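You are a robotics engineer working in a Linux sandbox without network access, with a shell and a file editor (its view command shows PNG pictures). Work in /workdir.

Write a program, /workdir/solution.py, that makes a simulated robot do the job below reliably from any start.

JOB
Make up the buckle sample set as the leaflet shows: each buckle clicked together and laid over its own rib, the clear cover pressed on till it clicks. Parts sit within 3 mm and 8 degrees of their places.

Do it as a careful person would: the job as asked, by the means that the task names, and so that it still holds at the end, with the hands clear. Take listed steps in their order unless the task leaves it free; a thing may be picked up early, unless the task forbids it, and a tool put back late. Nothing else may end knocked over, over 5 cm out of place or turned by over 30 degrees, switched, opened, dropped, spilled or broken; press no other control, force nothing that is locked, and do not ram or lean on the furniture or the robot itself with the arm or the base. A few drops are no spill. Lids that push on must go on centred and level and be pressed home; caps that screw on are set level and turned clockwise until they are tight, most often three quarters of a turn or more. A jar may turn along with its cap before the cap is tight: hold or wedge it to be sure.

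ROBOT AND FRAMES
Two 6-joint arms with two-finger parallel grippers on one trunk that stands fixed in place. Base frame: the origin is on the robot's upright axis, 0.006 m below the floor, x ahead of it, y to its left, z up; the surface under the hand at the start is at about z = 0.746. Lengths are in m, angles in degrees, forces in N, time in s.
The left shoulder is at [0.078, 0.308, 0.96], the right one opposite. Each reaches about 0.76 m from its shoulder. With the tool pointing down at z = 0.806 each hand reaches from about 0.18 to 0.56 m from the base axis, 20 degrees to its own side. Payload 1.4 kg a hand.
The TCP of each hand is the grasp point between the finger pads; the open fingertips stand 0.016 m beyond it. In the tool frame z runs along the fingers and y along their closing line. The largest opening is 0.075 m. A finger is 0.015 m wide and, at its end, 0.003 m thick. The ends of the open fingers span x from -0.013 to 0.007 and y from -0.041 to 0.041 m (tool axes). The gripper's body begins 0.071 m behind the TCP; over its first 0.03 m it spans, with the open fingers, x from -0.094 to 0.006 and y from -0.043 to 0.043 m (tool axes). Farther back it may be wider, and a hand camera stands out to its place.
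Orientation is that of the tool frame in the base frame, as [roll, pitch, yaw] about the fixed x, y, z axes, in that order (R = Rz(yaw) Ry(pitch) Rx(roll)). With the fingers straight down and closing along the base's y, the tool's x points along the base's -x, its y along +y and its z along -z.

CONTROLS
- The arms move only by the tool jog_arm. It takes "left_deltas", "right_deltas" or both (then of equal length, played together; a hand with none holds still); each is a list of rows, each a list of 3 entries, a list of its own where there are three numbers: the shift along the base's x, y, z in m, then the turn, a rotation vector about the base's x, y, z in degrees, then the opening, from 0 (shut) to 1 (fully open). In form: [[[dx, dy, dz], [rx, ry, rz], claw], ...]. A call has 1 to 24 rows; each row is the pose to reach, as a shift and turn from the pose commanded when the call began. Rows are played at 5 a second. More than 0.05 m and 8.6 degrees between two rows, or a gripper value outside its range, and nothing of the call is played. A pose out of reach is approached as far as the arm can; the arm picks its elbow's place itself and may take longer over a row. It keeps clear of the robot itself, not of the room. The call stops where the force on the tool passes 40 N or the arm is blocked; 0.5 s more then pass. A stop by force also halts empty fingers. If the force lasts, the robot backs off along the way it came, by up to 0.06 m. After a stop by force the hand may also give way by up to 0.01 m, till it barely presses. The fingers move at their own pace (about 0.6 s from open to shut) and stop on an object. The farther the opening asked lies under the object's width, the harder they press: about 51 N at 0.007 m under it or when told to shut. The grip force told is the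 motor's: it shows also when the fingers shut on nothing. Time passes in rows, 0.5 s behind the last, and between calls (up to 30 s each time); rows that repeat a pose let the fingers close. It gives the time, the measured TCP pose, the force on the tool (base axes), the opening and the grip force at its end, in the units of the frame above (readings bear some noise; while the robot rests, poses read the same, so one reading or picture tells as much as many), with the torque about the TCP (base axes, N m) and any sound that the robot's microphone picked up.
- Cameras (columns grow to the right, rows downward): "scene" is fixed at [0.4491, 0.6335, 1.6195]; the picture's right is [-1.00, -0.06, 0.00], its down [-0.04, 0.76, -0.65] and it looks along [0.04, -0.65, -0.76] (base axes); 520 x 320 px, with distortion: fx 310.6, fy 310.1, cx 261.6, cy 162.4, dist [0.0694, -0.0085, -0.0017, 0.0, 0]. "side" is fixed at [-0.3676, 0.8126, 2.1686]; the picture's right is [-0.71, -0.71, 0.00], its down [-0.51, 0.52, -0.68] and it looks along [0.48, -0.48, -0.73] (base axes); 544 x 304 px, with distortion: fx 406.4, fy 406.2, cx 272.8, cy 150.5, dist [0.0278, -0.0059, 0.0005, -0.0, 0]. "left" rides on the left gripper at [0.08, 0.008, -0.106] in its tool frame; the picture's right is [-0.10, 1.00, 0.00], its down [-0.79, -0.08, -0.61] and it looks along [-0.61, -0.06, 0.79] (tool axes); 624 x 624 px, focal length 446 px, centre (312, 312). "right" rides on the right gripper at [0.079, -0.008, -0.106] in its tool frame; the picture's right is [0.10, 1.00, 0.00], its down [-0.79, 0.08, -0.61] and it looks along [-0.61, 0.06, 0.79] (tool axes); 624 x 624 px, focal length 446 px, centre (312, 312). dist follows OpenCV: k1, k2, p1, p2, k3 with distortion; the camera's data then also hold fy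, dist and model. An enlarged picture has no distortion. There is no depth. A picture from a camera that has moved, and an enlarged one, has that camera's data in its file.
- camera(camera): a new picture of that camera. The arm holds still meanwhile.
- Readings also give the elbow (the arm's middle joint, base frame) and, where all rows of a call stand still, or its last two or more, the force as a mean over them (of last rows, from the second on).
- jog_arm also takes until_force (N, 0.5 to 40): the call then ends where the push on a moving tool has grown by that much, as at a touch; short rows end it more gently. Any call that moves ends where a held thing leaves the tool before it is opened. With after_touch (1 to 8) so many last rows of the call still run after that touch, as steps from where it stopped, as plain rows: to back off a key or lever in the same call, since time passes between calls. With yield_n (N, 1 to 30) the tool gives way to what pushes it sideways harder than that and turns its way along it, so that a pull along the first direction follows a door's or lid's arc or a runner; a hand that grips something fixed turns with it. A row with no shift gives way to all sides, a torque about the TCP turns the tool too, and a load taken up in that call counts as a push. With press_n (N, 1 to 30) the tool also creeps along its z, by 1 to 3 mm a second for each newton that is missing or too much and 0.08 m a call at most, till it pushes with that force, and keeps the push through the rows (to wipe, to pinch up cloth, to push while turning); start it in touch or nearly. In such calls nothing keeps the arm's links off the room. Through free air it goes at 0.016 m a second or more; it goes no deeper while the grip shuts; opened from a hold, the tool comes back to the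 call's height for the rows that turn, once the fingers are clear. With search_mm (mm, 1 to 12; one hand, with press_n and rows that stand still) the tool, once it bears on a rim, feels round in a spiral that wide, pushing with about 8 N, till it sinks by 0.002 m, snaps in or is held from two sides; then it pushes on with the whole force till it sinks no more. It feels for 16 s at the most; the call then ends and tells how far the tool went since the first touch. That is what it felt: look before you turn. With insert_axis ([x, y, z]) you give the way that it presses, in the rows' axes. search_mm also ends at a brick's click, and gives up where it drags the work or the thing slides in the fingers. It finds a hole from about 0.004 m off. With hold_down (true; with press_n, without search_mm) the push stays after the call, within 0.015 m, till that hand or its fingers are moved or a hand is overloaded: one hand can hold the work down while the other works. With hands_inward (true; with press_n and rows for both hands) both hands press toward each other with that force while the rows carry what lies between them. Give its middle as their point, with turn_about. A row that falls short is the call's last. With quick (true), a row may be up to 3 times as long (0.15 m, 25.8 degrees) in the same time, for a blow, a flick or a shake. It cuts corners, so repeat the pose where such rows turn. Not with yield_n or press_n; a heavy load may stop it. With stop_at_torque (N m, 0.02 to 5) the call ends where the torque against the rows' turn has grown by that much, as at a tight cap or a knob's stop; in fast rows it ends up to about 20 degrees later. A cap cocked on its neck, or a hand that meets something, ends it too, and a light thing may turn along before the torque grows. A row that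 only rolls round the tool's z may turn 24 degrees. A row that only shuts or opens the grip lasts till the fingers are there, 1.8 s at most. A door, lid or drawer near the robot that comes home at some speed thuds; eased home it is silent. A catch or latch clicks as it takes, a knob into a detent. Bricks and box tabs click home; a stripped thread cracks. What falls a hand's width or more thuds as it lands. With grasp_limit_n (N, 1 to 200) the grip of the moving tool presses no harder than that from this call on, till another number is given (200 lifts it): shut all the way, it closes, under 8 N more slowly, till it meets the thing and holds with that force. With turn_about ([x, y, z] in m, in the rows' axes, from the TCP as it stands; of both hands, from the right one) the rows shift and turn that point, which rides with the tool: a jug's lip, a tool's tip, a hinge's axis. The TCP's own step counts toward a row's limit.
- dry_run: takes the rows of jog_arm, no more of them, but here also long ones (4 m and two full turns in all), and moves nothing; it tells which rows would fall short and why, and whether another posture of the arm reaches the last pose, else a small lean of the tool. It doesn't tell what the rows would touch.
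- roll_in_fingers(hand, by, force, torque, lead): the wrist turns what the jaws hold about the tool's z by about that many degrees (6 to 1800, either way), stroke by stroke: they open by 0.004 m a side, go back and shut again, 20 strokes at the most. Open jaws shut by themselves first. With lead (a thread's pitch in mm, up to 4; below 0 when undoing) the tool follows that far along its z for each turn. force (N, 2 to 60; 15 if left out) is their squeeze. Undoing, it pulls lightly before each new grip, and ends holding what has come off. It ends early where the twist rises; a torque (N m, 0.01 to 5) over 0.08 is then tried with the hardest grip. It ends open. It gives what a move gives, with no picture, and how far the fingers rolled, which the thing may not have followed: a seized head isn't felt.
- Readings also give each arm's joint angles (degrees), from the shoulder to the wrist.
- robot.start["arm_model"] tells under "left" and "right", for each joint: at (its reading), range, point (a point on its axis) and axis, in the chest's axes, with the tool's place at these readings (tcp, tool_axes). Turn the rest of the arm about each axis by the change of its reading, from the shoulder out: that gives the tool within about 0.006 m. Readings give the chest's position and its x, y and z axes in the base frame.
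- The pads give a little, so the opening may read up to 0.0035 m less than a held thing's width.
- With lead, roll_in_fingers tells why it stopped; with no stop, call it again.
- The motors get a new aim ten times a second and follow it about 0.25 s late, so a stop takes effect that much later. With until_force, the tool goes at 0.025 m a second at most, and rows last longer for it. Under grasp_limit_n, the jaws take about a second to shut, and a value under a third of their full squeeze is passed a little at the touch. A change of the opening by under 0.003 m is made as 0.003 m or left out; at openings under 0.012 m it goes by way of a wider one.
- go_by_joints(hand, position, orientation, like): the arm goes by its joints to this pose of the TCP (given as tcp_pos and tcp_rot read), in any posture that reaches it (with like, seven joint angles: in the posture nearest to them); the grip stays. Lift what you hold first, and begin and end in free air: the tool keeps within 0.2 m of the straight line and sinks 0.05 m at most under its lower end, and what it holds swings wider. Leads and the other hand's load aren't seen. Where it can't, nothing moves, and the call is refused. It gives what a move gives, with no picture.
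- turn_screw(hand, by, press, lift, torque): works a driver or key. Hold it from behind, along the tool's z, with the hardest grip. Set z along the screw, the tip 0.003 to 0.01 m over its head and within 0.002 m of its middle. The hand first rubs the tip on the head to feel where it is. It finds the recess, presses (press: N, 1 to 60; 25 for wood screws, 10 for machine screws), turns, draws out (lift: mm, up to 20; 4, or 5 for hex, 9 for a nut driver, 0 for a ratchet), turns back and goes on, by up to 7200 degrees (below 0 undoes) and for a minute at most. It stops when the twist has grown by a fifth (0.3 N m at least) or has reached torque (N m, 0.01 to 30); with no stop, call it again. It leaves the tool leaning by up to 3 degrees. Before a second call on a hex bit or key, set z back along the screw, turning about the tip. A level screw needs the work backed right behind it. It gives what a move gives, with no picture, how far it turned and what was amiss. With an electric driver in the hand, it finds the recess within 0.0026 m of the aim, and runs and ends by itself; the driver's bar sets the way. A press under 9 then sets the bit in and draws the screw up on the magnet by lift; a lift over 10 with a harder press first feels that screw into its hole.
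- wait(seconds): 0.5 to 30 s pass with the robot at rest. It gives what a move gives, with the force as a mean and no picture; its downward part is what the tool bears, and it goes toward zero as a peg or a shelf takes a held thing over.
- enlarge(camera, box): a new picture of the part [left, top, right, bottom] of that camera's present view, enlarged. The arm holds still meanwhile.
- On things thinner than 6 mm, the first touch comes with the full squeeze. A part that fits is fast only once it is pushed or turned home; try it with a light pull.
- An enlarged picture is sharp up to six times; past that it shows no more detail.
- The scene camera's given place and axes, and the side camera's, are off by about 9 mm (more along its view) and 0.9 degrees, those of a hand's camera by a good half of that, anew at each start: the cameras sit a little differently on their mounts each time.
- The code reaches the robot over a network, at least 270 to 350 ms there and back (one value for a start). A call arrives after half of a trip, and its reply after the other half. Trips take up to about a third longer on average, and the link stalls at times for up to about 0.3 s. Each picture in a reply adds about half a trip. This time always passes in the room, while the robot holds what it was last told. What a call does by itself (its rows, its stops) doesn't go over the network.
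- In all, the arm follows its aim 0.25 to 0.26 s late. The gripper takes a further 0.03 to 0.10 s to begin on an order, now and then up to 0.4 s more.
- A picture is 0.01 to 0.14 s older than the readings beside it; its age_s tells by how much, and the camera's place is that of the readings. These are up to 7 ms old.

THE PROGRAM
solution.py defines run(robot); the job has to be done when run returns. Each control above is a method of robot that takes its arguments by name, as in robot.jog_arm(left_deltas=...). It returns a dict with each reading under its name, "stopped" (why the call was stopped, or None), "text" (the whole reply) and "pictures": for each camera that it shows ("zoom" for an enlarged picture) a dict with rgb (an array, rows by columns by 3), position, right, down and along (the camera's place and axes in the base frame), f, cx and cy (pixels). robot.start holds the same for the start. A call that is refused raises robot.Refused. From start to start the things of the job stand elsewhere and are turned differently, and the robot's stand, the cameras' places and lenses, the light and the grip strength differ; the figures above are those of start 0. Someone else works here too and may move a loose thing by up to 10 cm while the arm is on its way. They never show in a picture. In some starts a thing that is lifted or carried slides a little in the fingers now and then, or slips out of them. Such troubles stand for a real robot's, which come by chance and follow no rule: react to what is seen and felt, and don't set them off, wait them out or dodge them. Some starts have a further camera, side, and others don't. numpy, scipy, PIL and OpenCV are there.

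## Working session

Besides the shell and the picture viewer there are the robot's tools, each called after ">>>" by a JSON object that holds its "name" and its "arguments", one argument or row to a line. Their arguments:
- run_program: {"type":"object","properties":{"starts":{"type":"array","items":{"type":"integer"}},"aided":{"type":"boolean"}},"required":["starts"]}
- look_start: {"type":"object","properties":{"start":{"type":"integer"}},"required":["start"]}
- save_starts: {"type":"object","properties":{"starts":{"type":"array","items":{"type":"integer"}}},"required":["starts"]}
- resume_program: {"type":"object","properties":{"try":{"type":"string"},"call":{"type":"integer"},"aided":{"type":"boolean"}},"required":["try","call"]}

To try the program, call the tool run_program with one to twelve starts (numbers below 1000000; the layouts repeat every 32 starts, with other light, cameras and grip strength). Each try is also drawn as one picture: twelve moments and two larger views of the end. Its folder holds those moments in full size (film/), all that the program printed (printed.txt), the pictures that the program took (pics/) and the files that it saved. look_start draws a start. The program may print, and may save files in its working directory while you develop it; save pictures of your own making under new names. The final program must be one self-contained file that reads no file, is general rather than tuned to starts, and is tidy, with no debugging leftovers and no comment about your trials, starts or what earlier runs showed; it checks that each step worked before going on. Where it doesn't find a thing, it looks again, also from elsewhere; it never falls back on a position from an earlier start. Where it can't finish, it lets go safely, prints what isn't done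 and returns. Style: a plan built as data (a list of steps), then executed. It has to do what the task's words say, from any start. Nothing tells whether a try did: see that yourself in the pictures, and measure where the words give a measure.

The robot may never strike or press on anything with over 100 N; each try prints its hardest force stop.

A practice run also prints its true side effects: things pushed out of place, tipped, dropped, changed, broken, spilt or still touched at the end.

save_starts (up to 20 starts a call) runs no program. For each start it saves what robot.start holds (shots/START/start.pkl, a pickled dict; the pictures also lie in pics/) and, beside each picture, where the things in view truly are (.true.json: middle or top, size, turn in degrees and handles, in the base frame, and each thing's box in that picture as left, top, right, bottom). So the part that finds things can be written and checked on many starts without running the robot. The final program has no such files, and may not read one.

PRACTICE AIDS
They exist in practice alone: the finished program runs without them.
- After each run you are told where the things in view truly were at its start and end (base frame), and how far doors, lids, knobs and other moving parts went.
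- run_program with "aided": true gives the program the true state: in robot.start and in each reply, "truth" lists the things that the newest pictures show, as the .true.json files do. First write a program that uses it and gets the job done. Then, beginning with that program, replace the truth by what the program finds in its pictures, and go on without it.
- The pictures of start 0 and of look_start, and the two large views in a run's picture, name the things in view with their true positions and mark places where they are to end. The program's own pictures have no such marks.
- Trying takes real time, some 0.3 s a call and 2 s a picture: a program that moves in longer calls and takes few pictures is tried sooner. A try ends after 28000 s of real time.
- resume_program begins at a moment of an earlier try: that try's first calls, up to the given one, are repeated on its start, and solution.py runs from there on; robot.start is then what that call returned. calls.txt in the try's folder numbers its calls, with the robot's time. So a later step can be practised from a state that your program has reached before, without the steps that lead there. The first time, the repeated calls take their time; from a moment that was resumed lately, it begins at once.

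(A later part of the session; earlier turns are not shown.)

```bash
cd /workdir && cat src/c_shapes.py src/cc_find.py src/e_bench.py
```

```text
# ---------------------------------------------------------------- the things

class Buckle:
    """Sizes of one buckle; housing and tongue share their origin, the middle of the mouth."""

    FRAME = 25.7                                    # length of the tongue's frame

    def __init__(self, colour, strap, height, length, rib_x, tone, hue):
        self.colour, self.strap, self.height, self.length = colour, strap, height, length
        self.tone, self.hue, self.width, self.prongs = tone, hue, strap + 9, length - 15.4
        self.seat = shift(rib_x, -4.08, DECK)       # its place on the base
        self.slot_y, self.rib_height = length - 8, height - 2


FLANGE, DECK = 3.73, 11.6                           # heights of the base's two steps
ROOF, KNOB = 32.4, 46.6                             # heights of the cover and of its knob
BUCKLES = [Buckle("red", 25, 12, 40, -69.1, (-0.3, 1, 0), (-3, 3, 0)),
           Buckle("green", 32, 13, 44, -8.6, (1, -0.3, 0), (3.5, -4, 0.5)),
           Buckle("black", 40, 15, 49, 60.45, (0.5, 0.5, -0.3), (1.5, 1.5, -2))]


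def housing_shape(b):
    shape, e, L, H = Shape(1.2, b.hue), b.width / 2, b.length, b.height + 0.2
    near, far, waist, slant = (L - 16.4) / 3, L - 14.9, e - 6, L / 12
    side = [(e, 0), (e, near), (waist + 0.7, near + slant - 0.5), (waist, near + slant + 1.5),
            (waist, far - slant - 2.7), (waist + 0.9, far - slant - 0.5), (e, far), (e, L)]
    shape.rim(side + mirrored(side), H, 1, b.tone, 1.0)
    shape.rim(side + mirrored(side), 0, -1, b.tone, 1.0)
    shape.posts(rect(-e, e, 0, L), 0, H, b.tone, 1.0)
    shape.rim(rect(3.9 - e, e - 3.9, L - 11.25, L - 4.75)[::-1], H, 1, b.tone, 0.3, inner=1)
    halves = (side[:3], [(waist, near), (waist, far)], side[5:7] + [(e, L - 11.25)],
              [(e, L - 4.75), (e, L)])
    shape.solids = [prism(half + mirrored(half), 0, H) for half in halves]
    shape.solids += [prism(rect(s * (e - 3.9), s * e, far, L), 0, H) for s in (1, -1)]
    return shape


def tongue_shape(b):
    shape, e, L, H, low = Shape(1.2, b.hue), b.width / 2, b.prongs, b.height - 0.1, 2.65
    frame, barb = rect(-e, e, -b.FRAME, 0), 0.38 * L
    shape.box(frame, 0, H, b.tone, 0.7)
    shape.rim(rect(4 - e, e - 4, 4.9 - b.FRAME, -6.7)[::-1], H, 1, b.tone, 0.5, inner=1)
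    prong = [(e - 3.35, 0), (e - 3.35, barb), (e - 0.95, barb), (e - 1.35, 0.615 * L),
             (e - 5.15, L - 0.7), (e - 7.45, L - 1), (e - 6.2, barb), (e - 6.2, 0)]
    guide = [(2.4, 0), (2.4, L - 4.05), (1, L)]
    guide += mirrored(guide)
    for line in (prong, mirrored(prong), guide):
        shape.rim(line, H - low, 1, b.tone, 0.2, closed=False)
        shape.rim(line, low, -1, b.tone, 0.2, closed=False)
    stem = rect(e - 6.2, e - 3.35, -1, barb + 1)
    pieces = guide, prong[2:7], mirrored(prong[2:7]), stem, mirrored(stem)
    shape.solids = [prism(frame, 0, H)] + [prism(piece, low, H - low) for piece in pieces]
    return shape


def base_shape():
    shape, tone = Shape(2.5, (1, 1, -2)), (0.15, 0.15, -1)
    flange, deck = rect(-102, 102, -53.95, 53.95), rect(-95.8, 95.8, -47.7, 47.7)
    shape.rim(flange, FLANGE, 1, tone)
    shape.rim(flange, FLANGE - 1.9, -1, tone)
    shape.rim(deck, DECK, 1, tone, inner=2)
    shape.solids = [prism(flange, FLANGE - 1.9, FLANGE), prism(deck, FLANGE - 1, DECK)]
    shape.spacing = 1.5
    for b in BUCKLES:
        x, y, _ = apply(b.seat, [0, b.slot_y, 0])
        rib = rect(x - b.strap / 2 + 0.35, x + b.strap / 2 - 0.35, y - 2.37, y + 2.37)
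        shape.rim(rib, DECK + b.rib_height, 1, tone, 0.1, inner=2)
        shape.solids.append(prism(rib, DECK - 1, DECK + b.rib_height))
    return shape


def cover_shape():
    shape, tone = Shape(4.0), (0.6, 0.6, -0.8)
    walls, knob = rect(-99.5, 99.5, -51.25, 51.25), rect(-23.8, 23.8, -6.75, 6.75)
    shape.rim(walls, ROOF, 1, tone, 4.3)
    shape.rim(walls, 0, -1, tone, 0.3)
    shape.posts(walls, 0, ROOF, tone, 4.0)
    shape.spacing = 1.0
    shape.box(knob, ROOF - 1.35, KNOB, (0.7, 0.5, -0.4), 1.35)
    shape.solids = [prism(knob, ROOF - 1.35, KNOB)]
    return shape


def finger_shape(opening):
    """The outlines of both fingers, in the tool's frame."""
    shape, tone = Shape(1.0), (0.5, 0.5, -0.2)
    for s in (1, -1):
        def at(x, y, z):
            return x, s * (opening / 2 + y), z
        inner = [at(5.26, 0.25, TIP), at(-7.15, 0, 14.54), at(-33.2, 1, -16), at(-53.7, 2.6, -38)]
        outer = [inner[0], at(5.26, 3.1, TIP), at(5.83, 7.63, -11.75), at(6.18, 23.3, -50)]
        for i in range(3):
            shape.spacing = 2.0 if i else 1.0
            shape.edge(*inner[i:i + 2], (0, -s, 0), (-0.8, 0, 0.6) if i else (0, 0, 1), tone)
            shape.edge(*outer[i:i + 2], (1, 0, 0), (0, s, 0.2) if i else (0, 0, 1), tone)
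    return shape


def hand_solids(opening):
    solids = [prism(rect(-94, 6, -75, 75), -100, -64)]
    sections = (TIP, 5.3, -7, 0, 3), (-12, 6, -30, 0.5, 7.6), (-70, 6, -84, 2, 32)
    for s in (1, -1):
        rings = [[(x, s * (opening / 2 + y), z) for x in (front, back) for y in (inner, outer)]
                 for z, front, back, inner, outer in sections]
        solids += [hull(rings[0] + rings[1]), hull(rings[1] + rings[2])]
    return solids


def hand_points(opening):
    """Points on the fingers and round the camera, in the tool's frame."""
    finger = [(x, y, TIP) for x in (5.3, -7) for y in (0, 3)]
    finger += [(-20, 0, 0), (-20, 6, 0), (6, 8, -12), (-35, 9, -16), (-55, 18, -38), (6, 18, -38)]
    fingers = [(x, s * (opening / 2 + y), z) for x, y, z in finger for s in (1, -1)]
    return np.vstack([fingers, (80, 0, -106) + 20 * np.vstack([np.eye(3), -np.eye(3)])])


def hold(x, y, z, yaw, tilt):
    """The tool's pose with its pads at x, y, its tips at height z and its camera behind `yaw`."""
    T = rz(yaw) @ ry(-tilt) @ DOWN @ shift(1, 0, 5 - TIP)
    return shift(x, y, z - apply(T, [(5.3, 0, TIP), (-7, 0, TIP - 1.5)])[:, 2].min()) @ T


Grip = namedtuple("Grip", "x y z yaw width fine")   # `fine`: fit for setting the thing in its seat


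class Thing:
    """A part of the set: its shape, the box round it, the ways to grip it and where it lies."""

    def __init__(self, name, colour, shape, low, high, grips, host=None, seat=None, period=360):
        self.name, self.colour, self.shape, self.grips = name, colour, shape, grips
        self.host, self.seat, self.period = host, seat, period      # `seat`: its pose on the host
        self.low, self.high = np.array([*low, 0.0]), np.array(high, float)
        self.middle = (self.low + self.high) * (0.5, 0.5, 0)
        self.radius = norm(self.middle - self.low)
        xs, ys = (np.linspace(a, b, int((b - a) / 30) + 2) for a, b in zip(low, high))
        self.underside = np.array([(x, y, 0) for x in xs for y in ys])
        self.place, self.carrier = None, None       # its pose in the room, or on the carrier
        self.found, self.hands = False, list(SIDE)  # `hands`: those that may set it in its seat

    @property
    def pose(self):
        return self.carrier.pose @ self.place if self.carrier else self.place

    @property
    def spot(self):
        return apply(self.pose, self.middle)

    def put(self, X, carrier=None):
        self.place, self.carrier = inv(carrier.pose) @ X if carrier else X, carrier
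        self.found = True

    def at(self, spot, yaw):
        return shift(*spot) @ rz(yaw) @ shift(*-self.middle)

    def rides(self, other):
        return self is other or isinstance(self.carrier, Thing) and self.carrier.rides(other)

    def distance(self, points):
        """How far these points lie beside it, seen from above."""
        local = apply(inv(level(self.pose)), points)
        return np.maximum(self.low - local, local - self.high)[..., :2].max(-1)


def make_base():
    ribs = [(apply(b.seat, [0, b.slot_y, 2.5]), b.strap - 0.7) for b in BUCKLES]
    grips = [Grip(*rib, yaw, length if yaw % 180 else 4.7, True)
             for rib, length in ribs for yaw in (0, 90, 180, 270)]
    return Thing("base", "white", base_shape(), (-102, -54), (102, 54, 25), grips)


def make_housing(b, base):
    grips = [Grip(0, b.slot_y - 1, 3, yaw, b.width, yaw == 90) for yaw in (90, 270)]
    grips += [Grip(0, b.length / 2, 2, yaw, b.length, False) for yaw in (0, 180)]
    return Thing(b.colour + " housing", b.colour, housing_shape(b), (-b.width / 2, 0),
                 (b.width / 2, b.length, b.height), grips, base, b.seat)


def make_tongue(b, housing):
    grips = [Grip(0, -14, 3, yaw, b.width, yaw == 90) for yaw in (90, 270)]
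    tongue = Thing(b.colour + " tongue", b.colour, tongue_shape(b), (-b.width / 2, -b.FRAME),
                   (b.width / 2, b.prongs, b.height), grips, housing, shift(y=-b.prongs - 1.5))
    tongue.hands = ["right"]
    return tongue


def make_cover(base):
    grips = [Grip(0, 0, ROOF + 3, yaw, 47.6, True) for yaw in (90, 270)]
    grips += [Grip(0, 0, ROOF + 3, yaw, 13.5, False) for yaw in (0, 180)]
    return Thing("cover", "blue", cover_shape(), (-99.5, -51.25), (99.5, 51.25, KNOB), grips,
                 base, shift(z=FLANGE), period=180)
# ---------------------------------------------------------------- finding things

CELL = 4.0
CELLS = np.dstack(np.meshgrid(np.arange(150, 900, CELL), np.arange(-780, 700, CELL), [0.0]))


def box_mean(image, size):
    return cv2.blur(image.astype(np.float32), (int(size / CELL) | 1,) * 2)


class Chart:
    """A view laid out on the level plane at height z."""

    def __init__(self, view, z):
        self.points = CELLS + (0, 0, z)
        self.seen = view.shows(self.points.reshape(-1, 3), border=1).reshape(CELLS.shape[:2])
        self.rgb = sample(view.rgb, view.project(self.points)) * self.seen[..., None]
        r, g, b = self.rgb.transpose(2, 0, 1) + 4
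        self.red, self.blue = (r - g) / (r + g), (b - r) / (b + r)
        self.green = (g - np.maximum(r, b)) / (g + np.maximum(r, b))
        self.wood = self.seen & (b < 0.8 * np.minimum(r, g)) & (self.red < 0.3)
        usual = self.wood & (norm(CELLS - (480, 0, 0), axis=2) < 300)
        for tint, tolerance in ((self.red, 0.07), (self.blue, 0.2)) * int(usual.sum() > 200):
            self.wood &= np.abs(tint - np.median(tint[usual])) < tolerance
        if self.wood.any():
            self.red = self.red - np.median(self.red[self.wood])

    def likeness(self, colour):
        """How much each cell looks like the middle of a thing of this colour on the table."""
        light = self.rgb[..., 1]
        if colour == "white":
            wood_light = box_mean(light * self.wood, 300) / (box_mean(self.wood, 300) + 1e-3)
            pale = self.seen & ~self.wood & (self.rgb[..., 2] > 0.75 * wood_light)
            return box_mean(pale, 100) * np.minimum(box_mean(self.wood, 260), 0.6)
        around = cv2.morphologyEx(light, cv2.MORPH_CLOSE, np.ones((25, 25)))
        dark = self.seen * (1 - light / (around + 1))
        tints = {"red": (self.red - 0.05) / 0.15, "green": (self.green + 0.02) / 0.08,
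                 "blue": (self.blue + 0.02) / 0.15}
        tints = {name: np.clip(tint, 0, 1) for name, tint in tints.items()}
        tints["black"] = np.clip((dark - 0.5) / 0.2, 0, 1) * (1 - 0.8 * np.max(list(tints.values()), 0))
        blob = box_mean(np.clip((dark - 0.2) / 0.15, 0, 1) * (0.15 + tints[colour]), 28)
        return blob * np.clip(box_mean(self.wood, 120) / 0.4, 0.25, 1)

    def spots(self, colour, count):
        likeness = box_mean(self.likeness(colour), 100 if colour == "white" else 28)
        for _ in range(count):
            if likeness.max() < 0.06:
                return
            spot = self.points.reshape(-1, 3)[likeness.argmax()]
            yield spot
            likeness[norm(self.points - spot, axis=2) < (130 if colour == "white" else 42)] = 0

    def table(self, spot):
        """The outline of the table top that this spot is on."""
        solid = cv2.morphologyEx(self.wood.astype(np.uint8), cv2.MORPH_OPEN, np.ones((7, 7)))
        labels = cv2.connectedComponents(solid)[1]
        near = labels[(solid > 0) & (norm(self.points - spot, axis=2) < 220)]
        return self.points[np.isin(labels, near)][:, :2]


def search(view, thing, spot, radius, spread, screens=(), yaws=None):
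    """The best fit of a thing that lies about level, with its middle within `radius` of the spot."""
    step = 4.0 if thing.colour == "white" else 2.0
    smooth = cv2.GaussianBlur(view.rgb, (0, 0), max(0.4 * step * view.f / norm(spot - view.eye), 0.5))
    span = np.arange(-radius, radius + 0.1, step)
    grid = np.array([(x, y, 0) for x in span for y in span])
    guesses = []
    for yaw in np.arange(0, thing.period, 16 / step) if yaws is None else yaws:
        X = thing.at(spot, yaw)
        points, _, out, tone, outline, _ = thing.shape.seen_from(view, X, screens)
        some = np.flatnonzero(outline)[::max(outline.sum() // 50, 1)]
        if len(some) < 20:
            continue
        inner, outer = (sample(smooth, view.project(apply(X, points[some] + d * out[some]) + grid[:, None]))
                        for d in (-0.8 * step, 0.8 * step))
        contrast = rise(outer - inner, outer + inner, tone[some], thing.shape.hue)
        contrast /= np.maximum(inner, outer)[..., 1] + 25
        merit = np.clip(contrast * (1 if thing.shape.hue.any() else 5), -1, 1).mean(1)
        guesses.append((merit.max(), shift(*grid[merit.argmax()]) @ X))
    guesses.sort(key=lambda guess: -guess[0])
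    fits = [Fit(view, thing.shape, X, spread, (2.5 * step, 1.5 * step, 2, 1, 1), screens)
            for _, X in guesses[:5]]
    return max(fits, key=lambda fit: fit.merit, default=Fit(view, thing.shape, np.eye(4), spread, ()))
# ---------------------------------------------------------------- the bench

PLATFORM = 172.0                                    # the hand keeps ahead of the robot's platform

# `approach` and `held` are the tool's pose on the thing before and after the fingers square it up.
Grasp = namedtuple("Grasp", "arm grip tilt opening approach held")


class Bench:
    """The table, the things on it, and the room that they leave to the arms."""

    def __init__(self, robot):
        self.arms = [Arm(robot, hand) for hand in SIDE]
        self.base = make_base()
        self.cover = make_cover(self.base)
        self.housings = {b: make_housing(b, self.base) for b in BUCKLES}
        self.tongues = {b: make_tongue(b, self.housings[b]) for b in BUCKLES}
        self.parts = [*self.housings.values(), *self.tongues.values()]
        self.things = [self.base, *self.parts, self.cover]
        self.site = make_base()                     # the place that is kept free for the base
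        self.z = 744.0                              # the table's height, until it is measured
        self.edges = np.zeros((0, 3))               # the table's outline

    def others(self, *things):
        """The things seen so far, except these and what rides on them."""
        return [t for t in self.things if t.place is not None and not any(map(t.rides, things))]

    def load(self, arm):
        return next((t for t in self.things if t.carrier is arm), None)

    def seat(self, thing):
        """The pose in which a thing belongs on its host, the way round that is nearest."""
        X = thing.host.pose @ thing.seat
        turned = yaw_of(inv(X) @ thing.pose)
        return X @ rz(turned - wrap(turned, thing.period))

    def headroom(self, points, things, margin):
        """How far these points lie over the table and over the things within `margin` of them."""
        tops = np.full(len(points), self.z)
        for thing in things:
            near = thing.distance(points) < margin
            tops[near] = np.maximum(tops[near], thing.spot[2] + thing.high[2])
        return (points[:, 2] - tops).min()

    def on_table(self, thing, X):
        points = apply(X, thing.underside)
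        return (points[:, :2] @ self.edges[:, :2].T + self.edges[:, 2] < -20).all()

    def in_the_way(self, thing, X, gap):
        """The things that would lie nearer than that to a thing at this pose."""
        points = apply(X, thing.underside)
        return [other for other in self.others(thing) if other.distance(points).min() < gap]

    def is_free(self, thing, X):
        return (self.on_table(thing, X) and not self.in_the_way(thing, X, 25)
                and not (self.site.found and self.site.distance(apply(X, thing.underside)).min() < 35))

    def admits(self, arm, T, opening, things, spare=4):
        """Whether the arm reaches this pose with its hand clear of these things."""
        if leeway(arm.hand, T) < spare:
            return False
        points = apply(T, hand_points(opening))
        points[:, 2] = np.maximum(points[:, 2], self.z + 1)
        return points[:, 0].min() > PLATFORM and self.headroom(points, things, 4) > 0

    def grasps(self, thing, X, things, steepest=50):
        """The ways to take a thing that lies at X among these things, the more upright first."""
        found = []
        for skew, arm, grip in itertools.product((0, 12, -12, 24, -24), self.arms, thing.grips):
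            if skew and len(found) > 2:
                break
            for tilt in range(0, steepest + 1, 2):
                G = hold(*grip[:3], grip.yaw + skew, tilt)
                spare = leeway(arm.hand, X @ G)
                for gap in (24, 12) * int(spare > 4):
                    opening = min(grip.width + gap + abs(skew) / 2, OPEN)
                    if self.admits(arm, X @ G, opening, things):
                        cost = tilt + abs(skew) / 2 + abs(grip.x) / 10 + 4 * arm.parked
                        cost -= 0.6 * min(spare, 20) + gap / 2 + 8 * grip.fine
                        found.append((cost, Grasp(arm, grip, tilt, opening, G, hold(*grip[:4], tilt))))
                        break
        return [grasp for _, grasp in sorted(found, key=lambda entry: entry[0])]

    def go(self, arm, goal):
        """Takes a hand to a pose over whatever lies on the way, with the other arm out of it."""
        for other in self.arms:
            if other is not arm:
                self.park(other)
        self.cross(arm, goal)

    def cross(self, arm, goal):
        load = self.load(arm)
        points = hand_points(max(arm.opening, arm.width))
        if load:
            points = np.vstack([points, apply(load.place, load.underside)])
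        things = self.others(load)
        arm.travel(goal, 18 + max(T[2, 3] - self.headroom(apply(T, points), things, 25)
                                  for T in [arm.pose] + arm.route(goal)))

    def park(self, arm):
        if not arm.parked:
            self.cross(arm, shift(*shoulder(arm.hand)) @ rz(35 * SIDE[arm.hand]) @ shift(245, 0, -60) @ DOWN)
            arm.parked = True

    def withdraw(self):
        for arm in self.arms:
            self.park(arm)
```

```bash
cd /workdir && cat src/f_eyes.py src/g_hands.py
```

```text
# ---------------------------------------------------------------- looking

GOOD = 0.6                                          # the least score of a fit that is believed
VIEWPOINTS = (-90, 10, 0), (-30, -5, 20), (30, 30, -20), (90, 10, 0)    # roll, tilt, lean


def best(fits):
    return max(fits, key=lambda fit: fit.merit)


def viewpoint(arm, spot, distance, roll=0, tilt=0, lean=0):
    """A pose from which the hand's camera shows the spot, tilted further where reach needs it."""
    heading = rz(np.degrees(np.arctan2(*(spot - shoulder(arm.hand))[1::-1])))
    back = shift(*-arm.mount[:3, 3] - distance * unit(np.array([-0.4, 0, 0.92])))
    for tilted in range(tilt, 60, 5):
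        T = shift(*spot) @ heading @ ry(-tilted) @ rx(lean) @ rz(roll) @ DOWN @ back
        if leeway(arm.hand, T) > 5:
            break
    return T


class Eyes:
    """Keeps the bench's picture of where things are up to date."""

    def __init__(self, robot, bench):
        self.robot, self.bench, self.calibrated = robot, bench, False
        self.cameras = {name: camera_pose(picture) for name, picture in robot.start["pictures"].items()
                        if name not in SIDE}

    def screens(self, thing):
        return [(t.shape.solids, t.pose) for t in self.bench.parts
                if t is not thing and t.found and t.carrier]

    def room_view(self, name, point=None, radius=None):
        return take_view(self.robot, name, self.cameras[name], point, radius)

    def lookouts(self):
        """One way after another to look at the table: the room's cameras, then the hands'."""
        bench = self.bench
        bench.withdraw()
        for name in sorted(self.cameras):
            yield partial(self.room_view, name)
        for reach, heading in itertools.product((480, 620, 340), (0, -35, 25)):
            for arm in bench.arms:
                spot = apply(rz(heading * SIDE[arm.hand]), (reach, 0, 0)) + shoulder(arm.hand)
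                spot[2], arm.opening = bench.z, OPEN
                bench.go(arm, viewpoint(arm, spot, 340))
                yield arm.look

    def survey(self, things):
        """Looks round till all these things are found."""
        for look in self.lookouts():
            self.spot(look, look(), things)
            if all(thing.found for thing in things):
                return
        raise Trouble("not to be seen: " + ", ".join(t.name for t in things if not t.found))

    def spot(self, look, view, things):
        """Tries the shapes of missing things wherever a view shows their colour."""
        bench, tried = self.bench, []
        charts = {height: Chart(view, bench.z + height) for height in (9, KNOB - 5)}
        for colour in dict.fromkeys(t.colour for t in things):
            for spot in charts[KNOB - 5 if colour == "blue" else 9].spots(colour, 6):
                missing = [t for t in things if t.colour == colour and not t.found]
                known = [t.spot for t in bench.parts if t.found] + tried
                if not missing or any(norm((spot - other)[:2]) < 25 for other in known):
                    continue
                spot = np.r_[spot[:2], bench.z]
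                zoom = look(spot, missing[0].radius + 50)
                alike = [t for t in bench.things if t.colour == colour]
                fits = {t: self.search(zoom, t, spot) for t in alike}
                thing = max(alike, key=lambda t: fits[t].score)
                if thing in missing and fits[thing].score > GOOD and fits[thing].count > 100:
                    self.settle(thing, fits[thing].pose)

    def search(self, view, thing, spot, yaws=None):
        height = 4 if self.calibrated or view.eye[2] > self.bench.z + 500 else 20
        radius = 48 if thing is self.bench.base else 22
        return search(view, thing, spot, radius, (30, 30, height, 3, 3, 10), self.screens(thing), yaws)

    def refit(self, view, thing, spread, starts=((0, 0),)):
        """The best fit of a thing near to where it is thought to be."""
        X, screens = thing.pose, self.screens(thing)
        return best(Fit(view, thing.shape, X @ shift(*start), spread, (5, 3, 2, 1, 1), screens, X)
                    for start in starts)

    def rested(self, view, thing, X):
        """The pose refined for a thing that lies flat on the table or the deck, if it does."""
        base = self.bench.base
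        for support, give in ((shift(z=self.bench.z), 1.0), (base.pose @ shift(z=DECK), 0.1)):
            local = inv(support) @ X
            if slope_of(local) < 6 and abs(local[2, 3]) < 4 and thing in self.bench.parts:
                flat = support @ level(shift(z=-local[2, 3]) @ local)
                return Fit(view, thing.shape, X, (10, 10, give, give, give, 10), (1.5, 1, 1),
                           self.screens(thing), flat).pose
        return X

    def settle(self, thing, X):
        """Notes where a thing lies, and whether on the base."""
        base = self.bench.base
        on_base = thing is not base and base.distance(apply(X, thing.middle)) < 8
        thing.put(X, base if on_base else None)

    def fit_base(self, view):
        """The base in a view of a hand that is not calibrated yet."""
        base = self.bench.base
        fits = [self.search(view, base, base.spot, yaw_of(base.pose) + np.arange(-12, 13, 3))]
        if fits[0].score < 0.65:
            spots = Chart(view, self.bench.z + 9).spots("white", 2)
            fits += [self.search(view, base, spot - (0, 0, 9)) for spot in spots]
        return best(fits + [Fit(view, base.shape, best(fits).pose @ rz(yaw) @ shift(y=y),
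                                (30, 30, 20, 5, 5, 10), (12, 8, 5, 3, 2, 1, 1))
                            for yaw in (0, 180) for y in (-7, 0, 7)])

    def calibrate(self):
        """Finds the joints' true angles, and the base, from several views of it with each hand."""
        bench, base, sightings = self.bench, self.bench.base, []
        for arm, angles in itertools.product(bench.arms, VIEWPOINTS):
            bench.go(arm, viewpoint(arm, base.spot, 250, *angles))
            view = arm.look()
            arm.fit_mount(view)
            fit = self.fit_base(view)
            if fit.score > 0.75 and fit.count > 200:
                sightings.append((arm, arm.reading, inv(view.camera) @ fit.pose))
                base.put(level(shift(z=bench.z - fit.pose[2, 3]) @ fit.pose))
        base.found = False
        if min(sum(sighting[0] is arm for sighting in sightings) for arm in bench.arms) < 3:
            raise Trouble("too few views show the base")
        biases, X, misfit = solve_biases(sightings, base.pose)
        if misfit > 6:
            raise Trouble("the views of the base do not agree")
        for arm in bench.arms:
            arm.bias = biases[arm.hand]
        base.put(X)
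        bench.z, self.calibrated = X[2, 3], True

    def map_table(self):
        """Corrects the aim of the room's cameras by the base, and finds the table's outline."""
        bench, base, points = self.bench, self.bench.base, []
        bench.withdraw()
        for name, camera in self.cameras.items():
            fit = search(self.room_view(name, base.spot, 190), base, base.spot, 72, (30, 30, 4, 1, 1, 5),
                         yaws=yaw_of(base.pose) + np.arange(-3, 4))
            if fit.score > 0.5:
                rays = [[unit(X[:3, 3] - camera[:3, 3])] for X in (base.pose, fit.pose)]
                camera[:3, :3] = Rotation.from_rotvec(np.cross(rays[1][0], rays[0][0])).as_matrix() @ camera[:3, :3]
            points.append(Chart(self.room_view(name), bench.z).table(base.spot))
        points.append(apply(base.pose, 1.5 * base.underside)[:, :2])
        bench.edges = ConvexHull(np.vstack(points)).equations

    def check_base(self, view):
        base = self.bench.base
        spread = 8, 8, 3, 0.7, 0.7, 4
        fit = self.refit(view, base, spread, itertools.product((0, -6, 6), repeat=2))
        if fit.score < 0.7:
            fit = best([fit, search(view, base, base.spot, 24, spread, self.screens(base),
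                                    yaw_of(base.pose) + np.arange(-12, 13, 3))])
        base.found = fit.score > 0.5
        if not base.found:
            raise Trouble("the base is not where it was")
        base.put(fit.pose)

    def check_load(self, view, arm):
        """Sees how the thing in a hand sits between the fingers."""
        thing, spread = self.bench.load(arm), (3, 6, 6, 10, 3, 3)
        fit = self.refit(view, thing, spread)
        if fit.score < 0.8:
            grip = inv(thing.place) @ shift(z=TIP - 5)
            slid = [thing.pose @ grip @ shift(x, 0, z) @ ry(pitch) @ inv(grip)
                    for x, z, pitch in itertools.product((-5, 0, 5), (0, 4), (-12, 0, 12))]
            fit = best([fit] + [Fit(view, thing.shape, X, spread, (4, 3, 2, 1, 1), self.screens(thing))
                                for X in slid])
        if fit.score < 0.5:
            raise Trouble(f"the {thing.name} is not held as it was")
        thing.put(fit.pose, arm)

    def locate(self, arm, *things):
        """Finds things that should be lying under the hand."""
        base, view = self.bench.base, arm.look()
        if things[0].rides(base):
            self.check_base(view)
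        for thing in (thing for thing in things if thing is not base):
            fit = self.refit(view, thing, (10, 10, 4, 3, 3, 10))
            for yaws in (yaw_of(thing.pose) + np.arange(-16, 17, 4), None):
                if fit.score < 0.8:
                    fit = best([fit, self.search(view, thing, thing.spot, yaws)])
            thing.found = False
            if fit.score > (0.4 if norm(offset(thing.pose, fit.pose)) < 6 else GOOD):
                self.settle(thing, self.rested(view, thing, fit.pose))
            else:
                self.spot(arm.look, view, [thing])
            if not thing.found:
                raise Trouble(f"the {thing.name} is not where it was")


def solve_biases(sightings, guess):
    """The joint biases and the base's pose that fit all sightings, and the worst one's misfit."""
    def unpack(p):
        return {"left": p[:6], "right": p[6:12]}, shift(*p[12:15]) @ rz(p[15])

    def seen(sighting, bias):
        arm, q, in_camera = sighting
        return forward(arm.hand, q + bias) @ arm.mount @ in_camera

    def misses(p):
        biases, X = unpack(p)
        return np.array([w @ offset(X, seen(s, biases[s[0].hand])) for w, s in zip(weights, sightings)])

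    weights = []
    for sighting in sightings:
        play = np.array([offset(seen(sighting, 0), seen(sighting, d)) for d in 0.2 * np.eye(6)])
        weights.append(inv(np.linalg.cholesky(play.T @ play + np.diag([.3, .3, .5, .3, .3, .15]) ** 2)))
    p = least_squares(lambda p: np.r_[misses(p).ravel(), p[:12] / 2],
                      np.r_[np.zeros(12), guess[:3, 3], yaw_of(guess)], loss="soft_l1").x
    return *unpack(p), np.abs(misses(p)).max()
# ---------------------------------------------------------------- taking and setting down

class Hands:
    """Moves things about on the table."""

    def __init__(self, bench, eyes):
        self.bench, self.eyes = bench, eyes

    def obstacles(self, thing):
        """What the hand has to keep clear of when it takes this thing."""
        return [other for other in self.bench.others(thing) if not thing.rides(other)]

    def direct(self, thing, grasps, goal):
        """The first of these grasps with which the thing can also be set at its goal."""
        steepest = 36 if thing is self.bench.base else 16
        for grasp, yaw in itertools.product(grasps, range(0, 360, thing.period)):
            if (grasp.grip.fine and grasp.tilt <= steepest and grasp.arm.hand in thing.hands
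                    and self.bench.admits(grasp.arm, goal @ rz(yaw) @ grasp.held, grasp.opening, [], 8)):
                return grasp

    def free_poses(self, thing, goal):
        """Where the thing could be laid on the table, those on the way to its goal first."""
        bench, here, there = self.bench, thing.spot, apply(goal, thing.middle)
        spots = [np.array([x, y, bench.z]) for x in range(260, 580, 30) for y in range(-450, 451, 30)]
        choices = sorted(itertools.product(spots, range(-150, 181, 30)), key=lambda choice:
                         norm(choice[0] - here) + 1.5 * norm(choice[0] - there) + abs(choice[1]))
        poses = (thing.at(spot, yaw_of(goal) + yaw) for spot, yaw in choices)
        return (X for X in poses if bench.is_free(thing, X))

    def choose(self, thing, goal, aside=False):
        """A grasp for the thing and, unless it serves at the goal too, where to take a new hold."""
        bench, things = self.bench, self.bench.others(thing)
        grasps = bench.grasps(thing, self.footing(thing), self.obstacles(thing))
        if not aside and self.direct(thing, grasps, goal):
            return self.direct(thing, grasps, goal), None
        first = {(grasp.arm, grasp.grip): grasp for grasp in grasps[::-1]}
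        grasps = [grasp for grasp in grasps if first[grasp.arm, grasp.grip] is grasp][:4]
        stops = ((grasp, X) for X in self.free_poses(thing, goal) for grasp in grasps
                 if bench.admits(grasp.arm, X @ grasp.held, grasp.opening + 10, things, 8))
        stops = list(itertools.islice(stops, 40)) if grasps else []
        for grasp, X in stops:
            if aside or self.direct(thing, bench.grasps(thing, X, things, 8), goal):
                return grasp, X
        return stops[0] if stops else (None, None)

    def footing(self, thing):
        return level(thing.pose) if slope_of(thing.pose) < 5 else thing.pose

    def fetch(self, thing, goal):
        """Gets a thing into a hand that can set it at its goal, and tells which."""
        for _ in range(6):
            grasp, stop = self.choose(thing, goal)
            if grasp is None:
                self.free(thing)
            elif self.take(thing, grasp):
                if stop is None:
                    return grasp.arm
                self.set_down(thing, stop)
        raise Trouble(f"the {thing.name} could not be brought within reach")

    def free(self, thing):
        """Makes room for the fingers round a thing."""
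        for other in sorted(self.bench.in_the_way(thing, thing.pose, 60), key=lambda t: t.distance(thing.spot)):
            if not thing.rides(other) and self.move_aside(other):
                return
        raise Trouble(f"there is no way to take the {thing.name}")

    def move_aside(self, thing):
        """Lays a thing on a free place, and tells whether there was a way to take it."""
        grasp, stop = self.choose(thing, thing.pose, aside=True)
        if grasp and self.take(thing, grasp):
            self.set_down(thing, stop)
        return grasp is not None

    def take(self, thing, grasp):
        """Looks at a thing from close by and takes it, unless it lies otherwise than planned."""
        bench, arm, expected = self.bench, grasp.arm, thing.pose
        arm.opening = OPEN
        bench.go(arm, arm.over(self.footing(thing) @ grasp.approach, 35) @ shift(z=-15))
        self.eyes.locate(arm, thing)
        T = self.footing(thing) @ grasp.approach
        if (norm(offset(expected, thing.pose)) > 30
                or not bench.admits(arm, T, grasp.opening, self.obstacles(thing), 2)):
            return False
        arm.opening = grasp.opening
        arm.slide(arm.over(T, 18))
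        arm.land(T, 18)
        arm.grip(0)
        if abs(arm.width + 1 - grasp.grip.width) > 2.5:
            raise Trouble(f"the fingers missed the {thing.name}")
        along, _, deeper = offset(T, arm.pose)[:3]
        thing.put(arm.pose @ inv(grasp.held @ shift(along, 0, deeper)), arm)
        return True

    def set_down(self, thing, X):
        arm = thing.carrier
        self.bench.go(arm, arm.over(X @ inv(thing.place), 10))
        arm.dip(shift(z=-4) @ X, thing.place)
        self.let_go(thing)

    def put_aside(self, thing):
        """Lays a held thing on the nearest free place or, failing one, on what lies under it."""
        bench, arm = self.bench, thing.carrier
        poses = (X for X in self.free_poses(thing, thing.pose)
                 if bench.admits(arm, X @ inv(thing.place), OPEN, bench.others(thing)))
        self.set_down(thing, next(poses, thing.at((*thing.spot[:2], bench.z), yaw_of(thing.pose))))

    def let_go(self, thing):
        arm, X = thing.carrier, thing.pose
        arm.grip(arm.width + 16)
        self.eyes.settle(thing, X)
        arm.slide(arm.over(arm.pose, 25), 8)
        arm.grip(OPEN)
```

```bash
cd /workdir && cat src/h_job.py exp/trace.py ed.py rv.py; cat st.sh; cat exp/o.py
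```

```text
# ---------------------------------------------------------------- the job

class Job:
    """The steps that make up the set, and the checks that tell whether they are done."""

    def __init__(self, robot):
        self.bench = Bench(robot)
        self.eyes = Eyes(robot, self.bench)
        self.hands = Hands(self.bench, self.eyes)
        self.upset, self.clicked = False, set()

    def across(self, X, y, z, arms=None):
        """The arm and the pose that best close the fingers along a buckle at X, round its y."""
        choices = [(arm, hold(0, y, z, yaw, 7)) for arm in arms or self.bench.arms for yaw in (0, 180)]
        return max(choices, key=lambda c: min(leeway(c[0].hand, X @ c[1]), 20) - 10 * c[0].parked)

    def suits(self, X, spare):
        """Whether the arms can do all their work on a base at X, with that much to spare.

        The right hand has to come down on the tongues' seats from the side, clear of the housings.
        """
        bench = self.bench
        left, right = bench.arms
        for b in BUCKLES:
            housing, tongue = (X @ b.seat @ hold(0, y, 3, 90, 0) for y in (b.slot_y, -b.prongs - 16))
            ahead = np.degrees(np.arcsin(unit((tongue[:3, 3] - shoulder("right"))[:2]) @ X[:2, 1]))
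            if not (bench.admits(left, housing, OPEN, [], spare) and ahead < 16 - spare
                    and bench.admits(right, shift(-spare) @ tongue, OPEN, [], spare)):
                return False
        return bench.on_table(bench.base, X)

    def base_is_ready(self):
        bench, base = self.bench, self.bench.base
        return (any(map(self.is_seated, bench.housings.values()))
                or self.suits(base.pose, 8) and not bench.in_the_way(base, base.pose, 15))

    def draw_base(self):
        """Clears a place where both arms can work on the base, and sets it down there."""
        bench, base = self.bench, self.bench.base
        steps = itertools.product(range(-40, 121, 10), range(-200, 201, 10), range(-30, 31, 5))
        poses = (shift(365 + x, y, bench.z) @ rz(yaw - 130) for x, y, yaw in sorted(steps, key=norm))
        goal = min(itertools.islice((X for X in poses if self.suits(X, 14)), 60),
                   key=lambda X: len(bench.in_the_way(base, X, 25)), default=None)
        if goal is None:
            raise Trouble("there is no room to work in")
        bench.site.put(goal)
        for thing in bench.in_the_way(base, goal, 25):
            self.hands.move_aside(thing)
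        bench.site.found = False
        if not bench.in_the_way(base, goal, 20):
            arm = self.hands.fetch(base, goal)
            self.hands.set_down(base, goal)
            self.eyes.locate(arm, base)

    def is_seated(self, thing):
        if thing.carrier is not self.bench.base or not thing.found:
            return False
        return (np.abs(offset(self.bench.seat(thing), thing.pose)) < (3.5, 3.5, 4, 6, 6, 8)).all()

    def watch(self, arm):
        view = arm.look()
        self.eyes.check_load(view, arm)
        self.eyes.check_base(view)

    def lay(self, thing, lip, hover, within):
        """Lowers a thing into its seat, whose mouth lies `lip` higher, and lets go of it."""
        bench = self.bench
        arm = self.hands.fetch(thing, bench.seat(thing))
        host = thing.host
        seat = max((thing.seat @ rz(yaw) for yaw in range(0, 360, thing.period)),
                   key=lambda X: leeway(arm.hand, host.pose @ X @ inv(thing.place)))
        mouth = shift(z=lip) @ seat
        bench.go(arm, arm.over(host.pose @ mouth @ inv(thing.place), hover + 5))
        error = np.eye(4)
        for _ in range(4):
            for _ in range(5):
                self.watch(arm)
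                if arm.inch(error @ host.pose @ mouth, thing.place, within, hover):
                    break
            arm.dip(shift(z=-2) @ host.pose @ seat, thing.place)
            self.watch(arm)
            if (np.abs(offset(host.pose @ seat, thing.pose)[:3]) < (2, 2, 3.5)).all():
                self.hands.let_go(thing)
                self.eyes.locate(arm, thing)
                return
            if thing in bench.housings.values():
                error = self.depth_error(arm, host.pose @ mouth)
            arm.dip(shift(z=hover + 2) @ host.pose @ mouth, thing.place)
        raise Trouble(f"the {thing.name} does not go into its seat")

    def depth_error(self, arm, rest):
        """How far off the camera sees the thing in a hand, given that it rests at this height."""
        thing = self.bench.load(arm)
        point = apply(thing.pose, [0, thing.grips[0].y, 0])
        sight = point - (arm.pose @ arm.mount)[:3, 3]
        return shift(*sight / sight[2] * np.clip(apply(inv(rest), point)[2], -1.2, 1.2))

    def lay_housing(self, b):
        self.lay(self.bench.housings[b], b.rib_height, 7, (0.5, 0.5, 1, 1.2, 1.2, 0.8))

    def lay_tongue(self, b):
        self.lay(self.bench.tongues[b], 0, 7, (0.7, 0.7, 1, 1.5, 1.5, 1.2))

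    def gap(self, b):
        """How far a tongue still has to slide into its housing; endless if it is not lined up."""
        tongue = self.bench.tongues[b]
        if b in self.clicked:
            return 0
        if tongue.carrier is not self.bench.base or not tongue.found:
            return np.inf
        x, y, z, *angles = offset(self.bench.housings[b].pose, tongue.pose @ shift(y=b.prongs))
        slack = 2.5 if y > 4 else 1                 # once inside, the housing guides it
        lined_up = -6 < y < b.prongs + 5 and max(abs(x) / 2.5, abs(z) / 3, norm(angles) / 9) < slack
        return b.prongs - y if lined_up else np.inf

    def push_tongue(self, b):
        """Slides a tongue into its housing with the back of a finger, by opening the hand."""
        bench, tongue = self.bench, self.bench.tongues[b]
        arm, G = self.across(level(tongue.pose), -b.FRAME - 9, 4.5)
        arm.opening = OPEN
        bench.go(arm, arm.over(level(tongue.pose) @ shift(y=45) @ G, 35))
        self.eyes.locate(arm, tongue.host, tongue)
        if self.gap(b) == np.inf:
            raise Trouble(f"the {tongue.name} is not lined up")
        stroke = min(self.gap(b) + 2, OPEN / 2)
        arm.opening = 0
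        arm.slide(arm.over(level(tongue.pose) @ G, 22))
        arm.land(level(tongue.pose) @ G, 20)
        arm.grip(2 * stroke, rows=12)
        tongue.put(tongue.pose @ shift(y=stroke - 4), bench.base)
        self.hover_to_click(b)

    def hover_to_click(self, b):
        bench, housing, tongue = self.bench, self.bench.housings[b], self.bench.tongues[b]
        arm, G = self.across(level(housing.pose), (b.length - 10) / 2, b.height - 6)
        arm.opening = OPEN
        bench.go(arm, arm.over(level(housing.pose) @ shift(y=-8) @ G, 30))
        self.eyes.locate(arm, housing, tongue)
        return arm

    def click(self, b):
        """Squeezes a buckle shut, one finger in the tongue's window and one behind the housing."""
        arm, housing = self.hover_to_click(b), self.bench.housings[b]
        if self.gap(b) > 9:
            raise Trouble(f"the {b.colour} tongue is not far enough in")
        near, far = -self.gap(b) - 11.5, b.length + 5
        T = level(housing.pose) @ self.across(level(housing.pose), (near + far) / 2, b.height - 5, [arm])[1]
        arm.opening = min(far - near, OPEN)
        arm.slide(arm.over(T, 14))
        arm.land(T, 12)
        arm.heard = ""
        arm.grip(0)
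        shut = "snap" in arm.heard or "click" in arm.heard
        arm.grip(arm.width + 10)
        arm.slide(arm.over(arm.pose, 25), 8)
        if not shut:
            raise Trouble(f"the {b.colour} buckle did not click")
        self.clicked.add(b)
        self.bench.tongues[b].put(housing.pose @ shift(y=-0.5), self.bench.base)

    def lay_cover(self):
        self.lay(self.bench.cover, DECK - FLANGE - 0.5, 22, (0.6, 0.6, 1, 0.8, 0.6, 0.35))

    def press_cover(self):
        bench, cover = self.bench, self.bench.cover
        grasp = next(g for g in bench.grasps(cover, level(cover.pose), []) if g.grip.fine)
        arm, T = grasp.arm, level(cover.pose) @ hold(0, 0, ROOF + 1, grasp.grip.yaw, 7)
        arm.opening = 66
        bench.go(arm, arm.over(T, 22))
        arm.land(T, 20)
        arm.heard = ""
        arm.play([arm.joints] * 24, press_n=30)
        shut = "snap" in arm.heard or "click" in arm.heard
        arm.slide(shift(z=40) @ arm.pose)
        if not shut:
            raise Trouble("the cover did not click")
        self.clicked.add(cover)

    def recover(self):
        """After a mishap, lays down whatever a hand still holds and lifts the hands clear."""
        bench = self.bench
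        for arm in bench.arms:
            thing = bench.load(arm)
            if thing:
                arm.grip(0)
            if thing and arm.width > 2.5:
                self.hands.put_aside(thing)
            elif not arm.parked:
                if thing:
                    thing.put(thing.at((*thing.spot[:2], bench.z), yaw_of(thing.pose)))
                    thing.found = False
                arm.grip(arm.width + 12)
                arm.slide(shift(z=30) @ arm.pose)
        self.upset = False


Step = namedtuple("Step", "title action is_done")
MOST_STEPS, MOST_FAILURES = 150, 6


def make_plan(job):
    bench, eyes = job.bench, job.eyes
    plan = [
        Step("let go safely", job.recover, lambda: not job.upset),
        Step("find the base", partial(eyes.survey, [bench.base]), lambda: bench.base.found),
        Step("calibrate the arms", eyes.calibrate, lambda: eyes.calibrated),
        Step("map the table", eyes.map_table, lambda: len(bench.edges) > 0),
        Step("find the parts", partial(eyes.survey, bench.things), lambda: all(t.found for t in bench.things)),
        Step("draw the base near", job.draw_base, job.base_is_ready)]
    for b in BUCKLES:
        plan.append(Step(f"lay the {b.colour} housing over its rib", partial(job.lay_housing, b),
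                         partial(job.is_seated, bench.housings[b])))
    for b in BUCKLES:
        plan += [
            Step(f"line up the {b.colour} tongue", partial(job.lay_tongue, b), lambda b=b: job.gap(b) < np.inf),
            Step(f"push the {b.colour} tongue in", partial(job.push_tongue, b), lambda b=b: job.gap(b) < 9),
            Step(f"click the {b.colour} buckle shut", partial(job.click, b), lambda b=b: b in job.clicked)]
    return plan + [
        Step("lay the cover on", job.lay_cover, partial(job.is_seated, bench.cover)),
        Step("press the cover home", job.press_cover, lambda: bench.cover in job.clicked),
        Step("take the hands away", bench.withdraw, lambda: all(arm.parked for arm in bench.arms))]


def execute(plan, job, errors):
    """Carries out the first step that is not done, over and over, till none is left or one keeps failing."""
    failures = Counter()
    for _ in range(MOST_STEPS):
        step = next((step for step in plan if not step.is_done()), None)
        if step is None or failures[step.title] >= MOST_FAILURES:
            return
        try:
            step.action()
        except errors as trouble:
            print(f"{step.title}: {trouble}")
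            job.upset = True
        failures[step.title] += not step.is_done()


def run(robot):
    job, errors = Job(robot), (Trouble, robot.Refused)
    plan = make_plan(job)
    execute(plan, job, errors)
    execute([plan[0], plan[-1]], job, errors)
    undone = [step.title for step in plan if not step.is_done()]
    print("Not done: " + "; ".join(undone) if undone else "The set is made up.")
# ---- development only: tracing, overlays, saved states
import pickle,time,io,traceback,sys
np.set_printoptions(precision=2,suppress=True,linewidth=200)
DBG=dict(n=0,calls=0,t=0,job=None,fits=[],view=None,truth={})
STOP_AFTER=globals().get('STOP_AFTER'); VERBOSE=globals().get('VERBOSE',0)
def log(*a): print(f"[{DBG['calls']:3d} {DBG['t']:4.0f}]",*a)
class Proxy:
    def __init__(s,r): s.r=r; s.start=r.start; s.Refused=r.Refused
    def __getattr__(s,k):
        def f(**kw):
            DBG['calls']+=1; r=getattr(s.r,k)(**kw); DBG['t']=r.get('time_s',DBG['t'])
            x=[l for l in r['text'].split('\n') if l and not l.startswith(('time_s','left_','right_','chest','stops so far'))] if k not in('camera','enlarge') else 0
            if x: log('   <',k,x)
            for t in r.get('truth') or []: DBG['truth'][t['name']]=t
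            return r
        return f
def flush():
    v=DBG['view']
    if v is None: return
    img=(255*(np.clip(v.rgb[...,::-1],0,255)/255)**.75).astype(np.uint8).copy(); y=12
    for name,S,X,scr,sc in DBG['fits']:
        P,_,_,_,o,_=S.seen_from(v,X,scr)
        for p,oo in zip(v.project(apply(X,P)),o): cv2.circle(img,tuple(int(a) for a in p*16),12,(255,0,255) if oo else (255,255,0),-1,cv2.LINE_AA,4)
        y+=14; cv2.putText(img,f'{name} {sc:.2f}',(3,y),0,.45,(255,0,0),1)
    cv2.imwrite(f"v{DBG['n']:03d}.jpg",img)
    pickle.dump(dict(jpg=cv2.imencode('.png',v.rgb.astype(np.uint8))[1],f=v.f,centre=v.centre,camera=v.camera,screens=v.screens,fits=[(f[0],f[2],f[3],f[4]) for f in DBG['fits']],state=DBG['vstate']),open(f"v{DBG['n']:03d}.pkl",'wb'))
    DBG['view']=None; DBG['fits']=[]
_take=take_view
def take_view(*a,**k):
    flush(); DBG['n']+=1; DBG['view']=_take(*a,**k); b=DBG['job'].bench
    DBG['vstate']=dict(z=b.z,things={t.name:(t.pose,getattr(t.carrier,'name',getattr(t.carrier,'hand',None)),t.found) for t in b.things if t.place is not None},arms={a.hand:(a.pose,a.width) for a in b.arms})
    return DBG['view']
_fit=Fit.__init__
def fit_init(s,view,shape,guess,spread,reaches,screens=(),prior=None):
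    _fit(s,view,shape,guess,spread,reaches,screens,prior)
    if view is DBG['view']:
        name=next((t.name for t in DBG['job'].bench.things if t.shape is shape),'?'); old=[f for f in DBG['fits'] if f[0]==name]
        if not old or old[0][4]<s.score: DBG['fits']=[f for f in DBG['fits'] if f[0]!=name]+[(name,shape,s.pose,screens,s.score)]; DBG['cnt',name]=s.count
Fit.__init__=fit_init
def scores(): return f"v{DBG['n']:03d} "+' '.join(f"{f[0]}:{f[4]:.2f}/{DBG['cnt',f[0]]}" for f in DBG['fits'])
def where(t):
    b=DBG['job'].bench
    if t.place is None: return None
    if t.seat is not None and b.base.distance(t.spot)<30: return 'seat'+str(offset(b.seat(t),t.pose))
    return str(np.r_[t.spot[:2],t.spot[2]-b.z,yaw_of(t.pose),slope_of(t.pose)].round(1))
def after(cls,name,fn):
    old=getattr(cls,name)
    def f(s,*a,**k):
        r='!'
        try: r=old(s,*a,**k); return r
        finally: fn(s,r,*a)
    setattr(cls,name,f)
after(Eyes,'locate',lambda s,r,arm,*t:log('  locate',arm.hand[0],scores(),where(t[-1])))
after(Eyes,'spot',lambda s,r,look,view,things:log('  spot',f"v{DBG['n']:03d}",'missing',[t.name for t in things if not t.found]))
after(Eyes,'search',lambda s,r,view,t,spot,*a:sys._getframe(2).f_code.co_name in('spot','<dictcomp>') and log('    search',f"v{DBG['n']:03d}",t.name,spot.round(),round(r.score,2),r.count))
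after(Eyes,'fit_base',lambda s,r,v:log('  fit_base',scores(),untwist(r.pose).round()))
after(Eyes,'map_table',lambda s,r:log('  cameras',[offset(camera_pose(s.robot.start['pictures'][n]),c)[3:] for n,c in s.cameras.items()]))
after(Eyes,'survey',lambda s,r,things:[log('   ',t.name,where(t)) for t in things])
after(Job,'watch',lambda s,r,arm:log('  watch',scores(),where(s.bench.load(arm)),'B',where(s.bench.base)))
after(Hands,'choose',lambda s,r,t,*a:log('  choose',t.name,r[0] and r!='!' and (r[0].arm.hand,'yaw',r[0].grip.yaw,'x',round(r[0].grip.x),'tilt',r[0].tilt,r[0].opening,None if r[1] is None else np.r_[r[1][:2,3],yaw_of(r[1])].round())))
after(Hands,'take',lambda s,r,t,g:log('  take width',round(g.arm.width,1),g.grip.width))
after(Arm,'land',lambda s,r,T,*a:log('  land',(s.pose-T)[:3,3],offset(T,s.pose)[3:],'F',s.force))
after(Arm,'grip',lambda s,r,o:o==0 and log('   grip',round(s.width,1)))
if VERBOSE: after(Arm,'play',lambda s,r,p:log('    P',s.hand[0],len(p),s.reading.round(0),'read-aim',s.reading-s.aim,s.force,s.reply[s.hand+'_wrist_torque']))
_follow=Arm.follow
def follow(s,path):
    q0=s.joints; _follow(s,path); pickle.dump((s.hand,sys._getframe(1).f_code.co_name,q0,np.array(path),s.joints,s.reading-s.aim,s.force,s.reply[s.hand+'_wrist_torque']),open('moves.pkl','ab'))
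Arm.follow=follow
_solve=solve_biases
def solve_biases(*a):
    r=_solve(*a); log('  biases',r[0],untwist(r[1]),'misfit',round(r[2],1),[round(a.mount_score,2) for a in DBG['job'].bench.arms]); return r
def objects(job): return [job,job.bench,job.eyes,job.hands,*job.bench.arms,*job.bench.things,job.bench.site,*BUCKLES]
SKIP=('robot','shape','grips','reply','seat','host','low','high','middle','radius','underside','period')
def save(job):
    O=objects(job)
    class P(pickle.Pickler):
        def persistent_id(s,o): return next((i for i,x in enumerate(O) if x is o),None)
    lens={n:{k:(np.zeros(v.shape[:2]+(0,)) if k=='rgb' else v) for k,v in p.items()} for n,p in job.eyes.robot.start['pictures'].items()}
    with open(f"state_{DBG['calls']}.pkl",'wb') as f: P(f).dump(([{k:v for k,v in vars(o).items() if k not in SKIP} for o in O[:-3]],DBG['calls'],DBG['n'],lens))
def load(job):
    O=objects(job)
    class U(pickle.Unpickler):
        def persistent_load(s,i): return O[i]
    V,DBG['calls'],DBG['n'],lens=U(io.BytesIO(STATE)).load()
    for o,v in zip(O,V): vars(o).update(v)
    job.eyes.robot.start['pictures']={n:{**p,'rgb':np.zeros(p['rgb'].shape[:2]+(3,),np.uint8)} for n,p in lens.items()}
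_plan=make_plan
def make_plan(job):
    DBG['job']=job
    if 'STATE' in globals(): load(job)
    def traced(step):
        def f():
            log('STEP',step.title,'cpu',round(time.process_time())); save(job); step.action()
            if STOP_AFTER and STOP_AFTER in step.title: raise KeyboardInterrupt
        return step._replace(action=f)
    if 'experiment' in globals(): experiment(job); raise KeyboardInterrupt
    return [traced(s) for s in _plan(job)]
_run=run
def run(robot):
    p=Proxy(robot); t0=time.time()
    if 'STATE' in globals():
        class U(pickle.Unpickler):
            def persistent_load(s,i): return i
        lens=U(io.BytesIO(STATE)).load()[3]; p.start=dict(robot.start if 'left_width' in robot.start else robot.wait(seconds=.5))
        p.start['pictures']={n:{**q,'rgb':np.zeros(q['rgb'].shape[:2]+(3,),np.uint8)} for n,q in lens.items()}
    try: _run(p)
    except KeyboardInterrupt: pass
    except Exception: traceback.print_exc(file=sys.stdout)
    flush(); save(DBG['job']); log('END real',round(time.time()-t0),'cpu',round(time.process_time()))
def sub(f,*pairs):
    f='/workdir/'+f; s=open(f).read()
    for a,b in zip(pairs[::2],pairs[1::2]):
        if isinstance(a,tuple):
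            i=s.index(a[0]); j=s.index(a[1],i+1) if a[1] else len(s); s=s[:i]+b+s[j:]
        else:
            assert s.count(a)==1,(f,a,s.count(a)); s=s.replace(a,b)
    open(f,'w').write(s)
from t7 import *
import dev
def rview(f):
    d=pickle.load(open(f,'rb')); v=View(dict(rgb=cv2.imdecode(d['jpg'],1),f=d['f'],cx=d['centre'][0]+.5,cy=d['centre'][1]+.5),d['camera'],d['screens']); return v,d
python3 -c "print('STATE=%r'%open('$1','rb').read())" > exp/state.py
```

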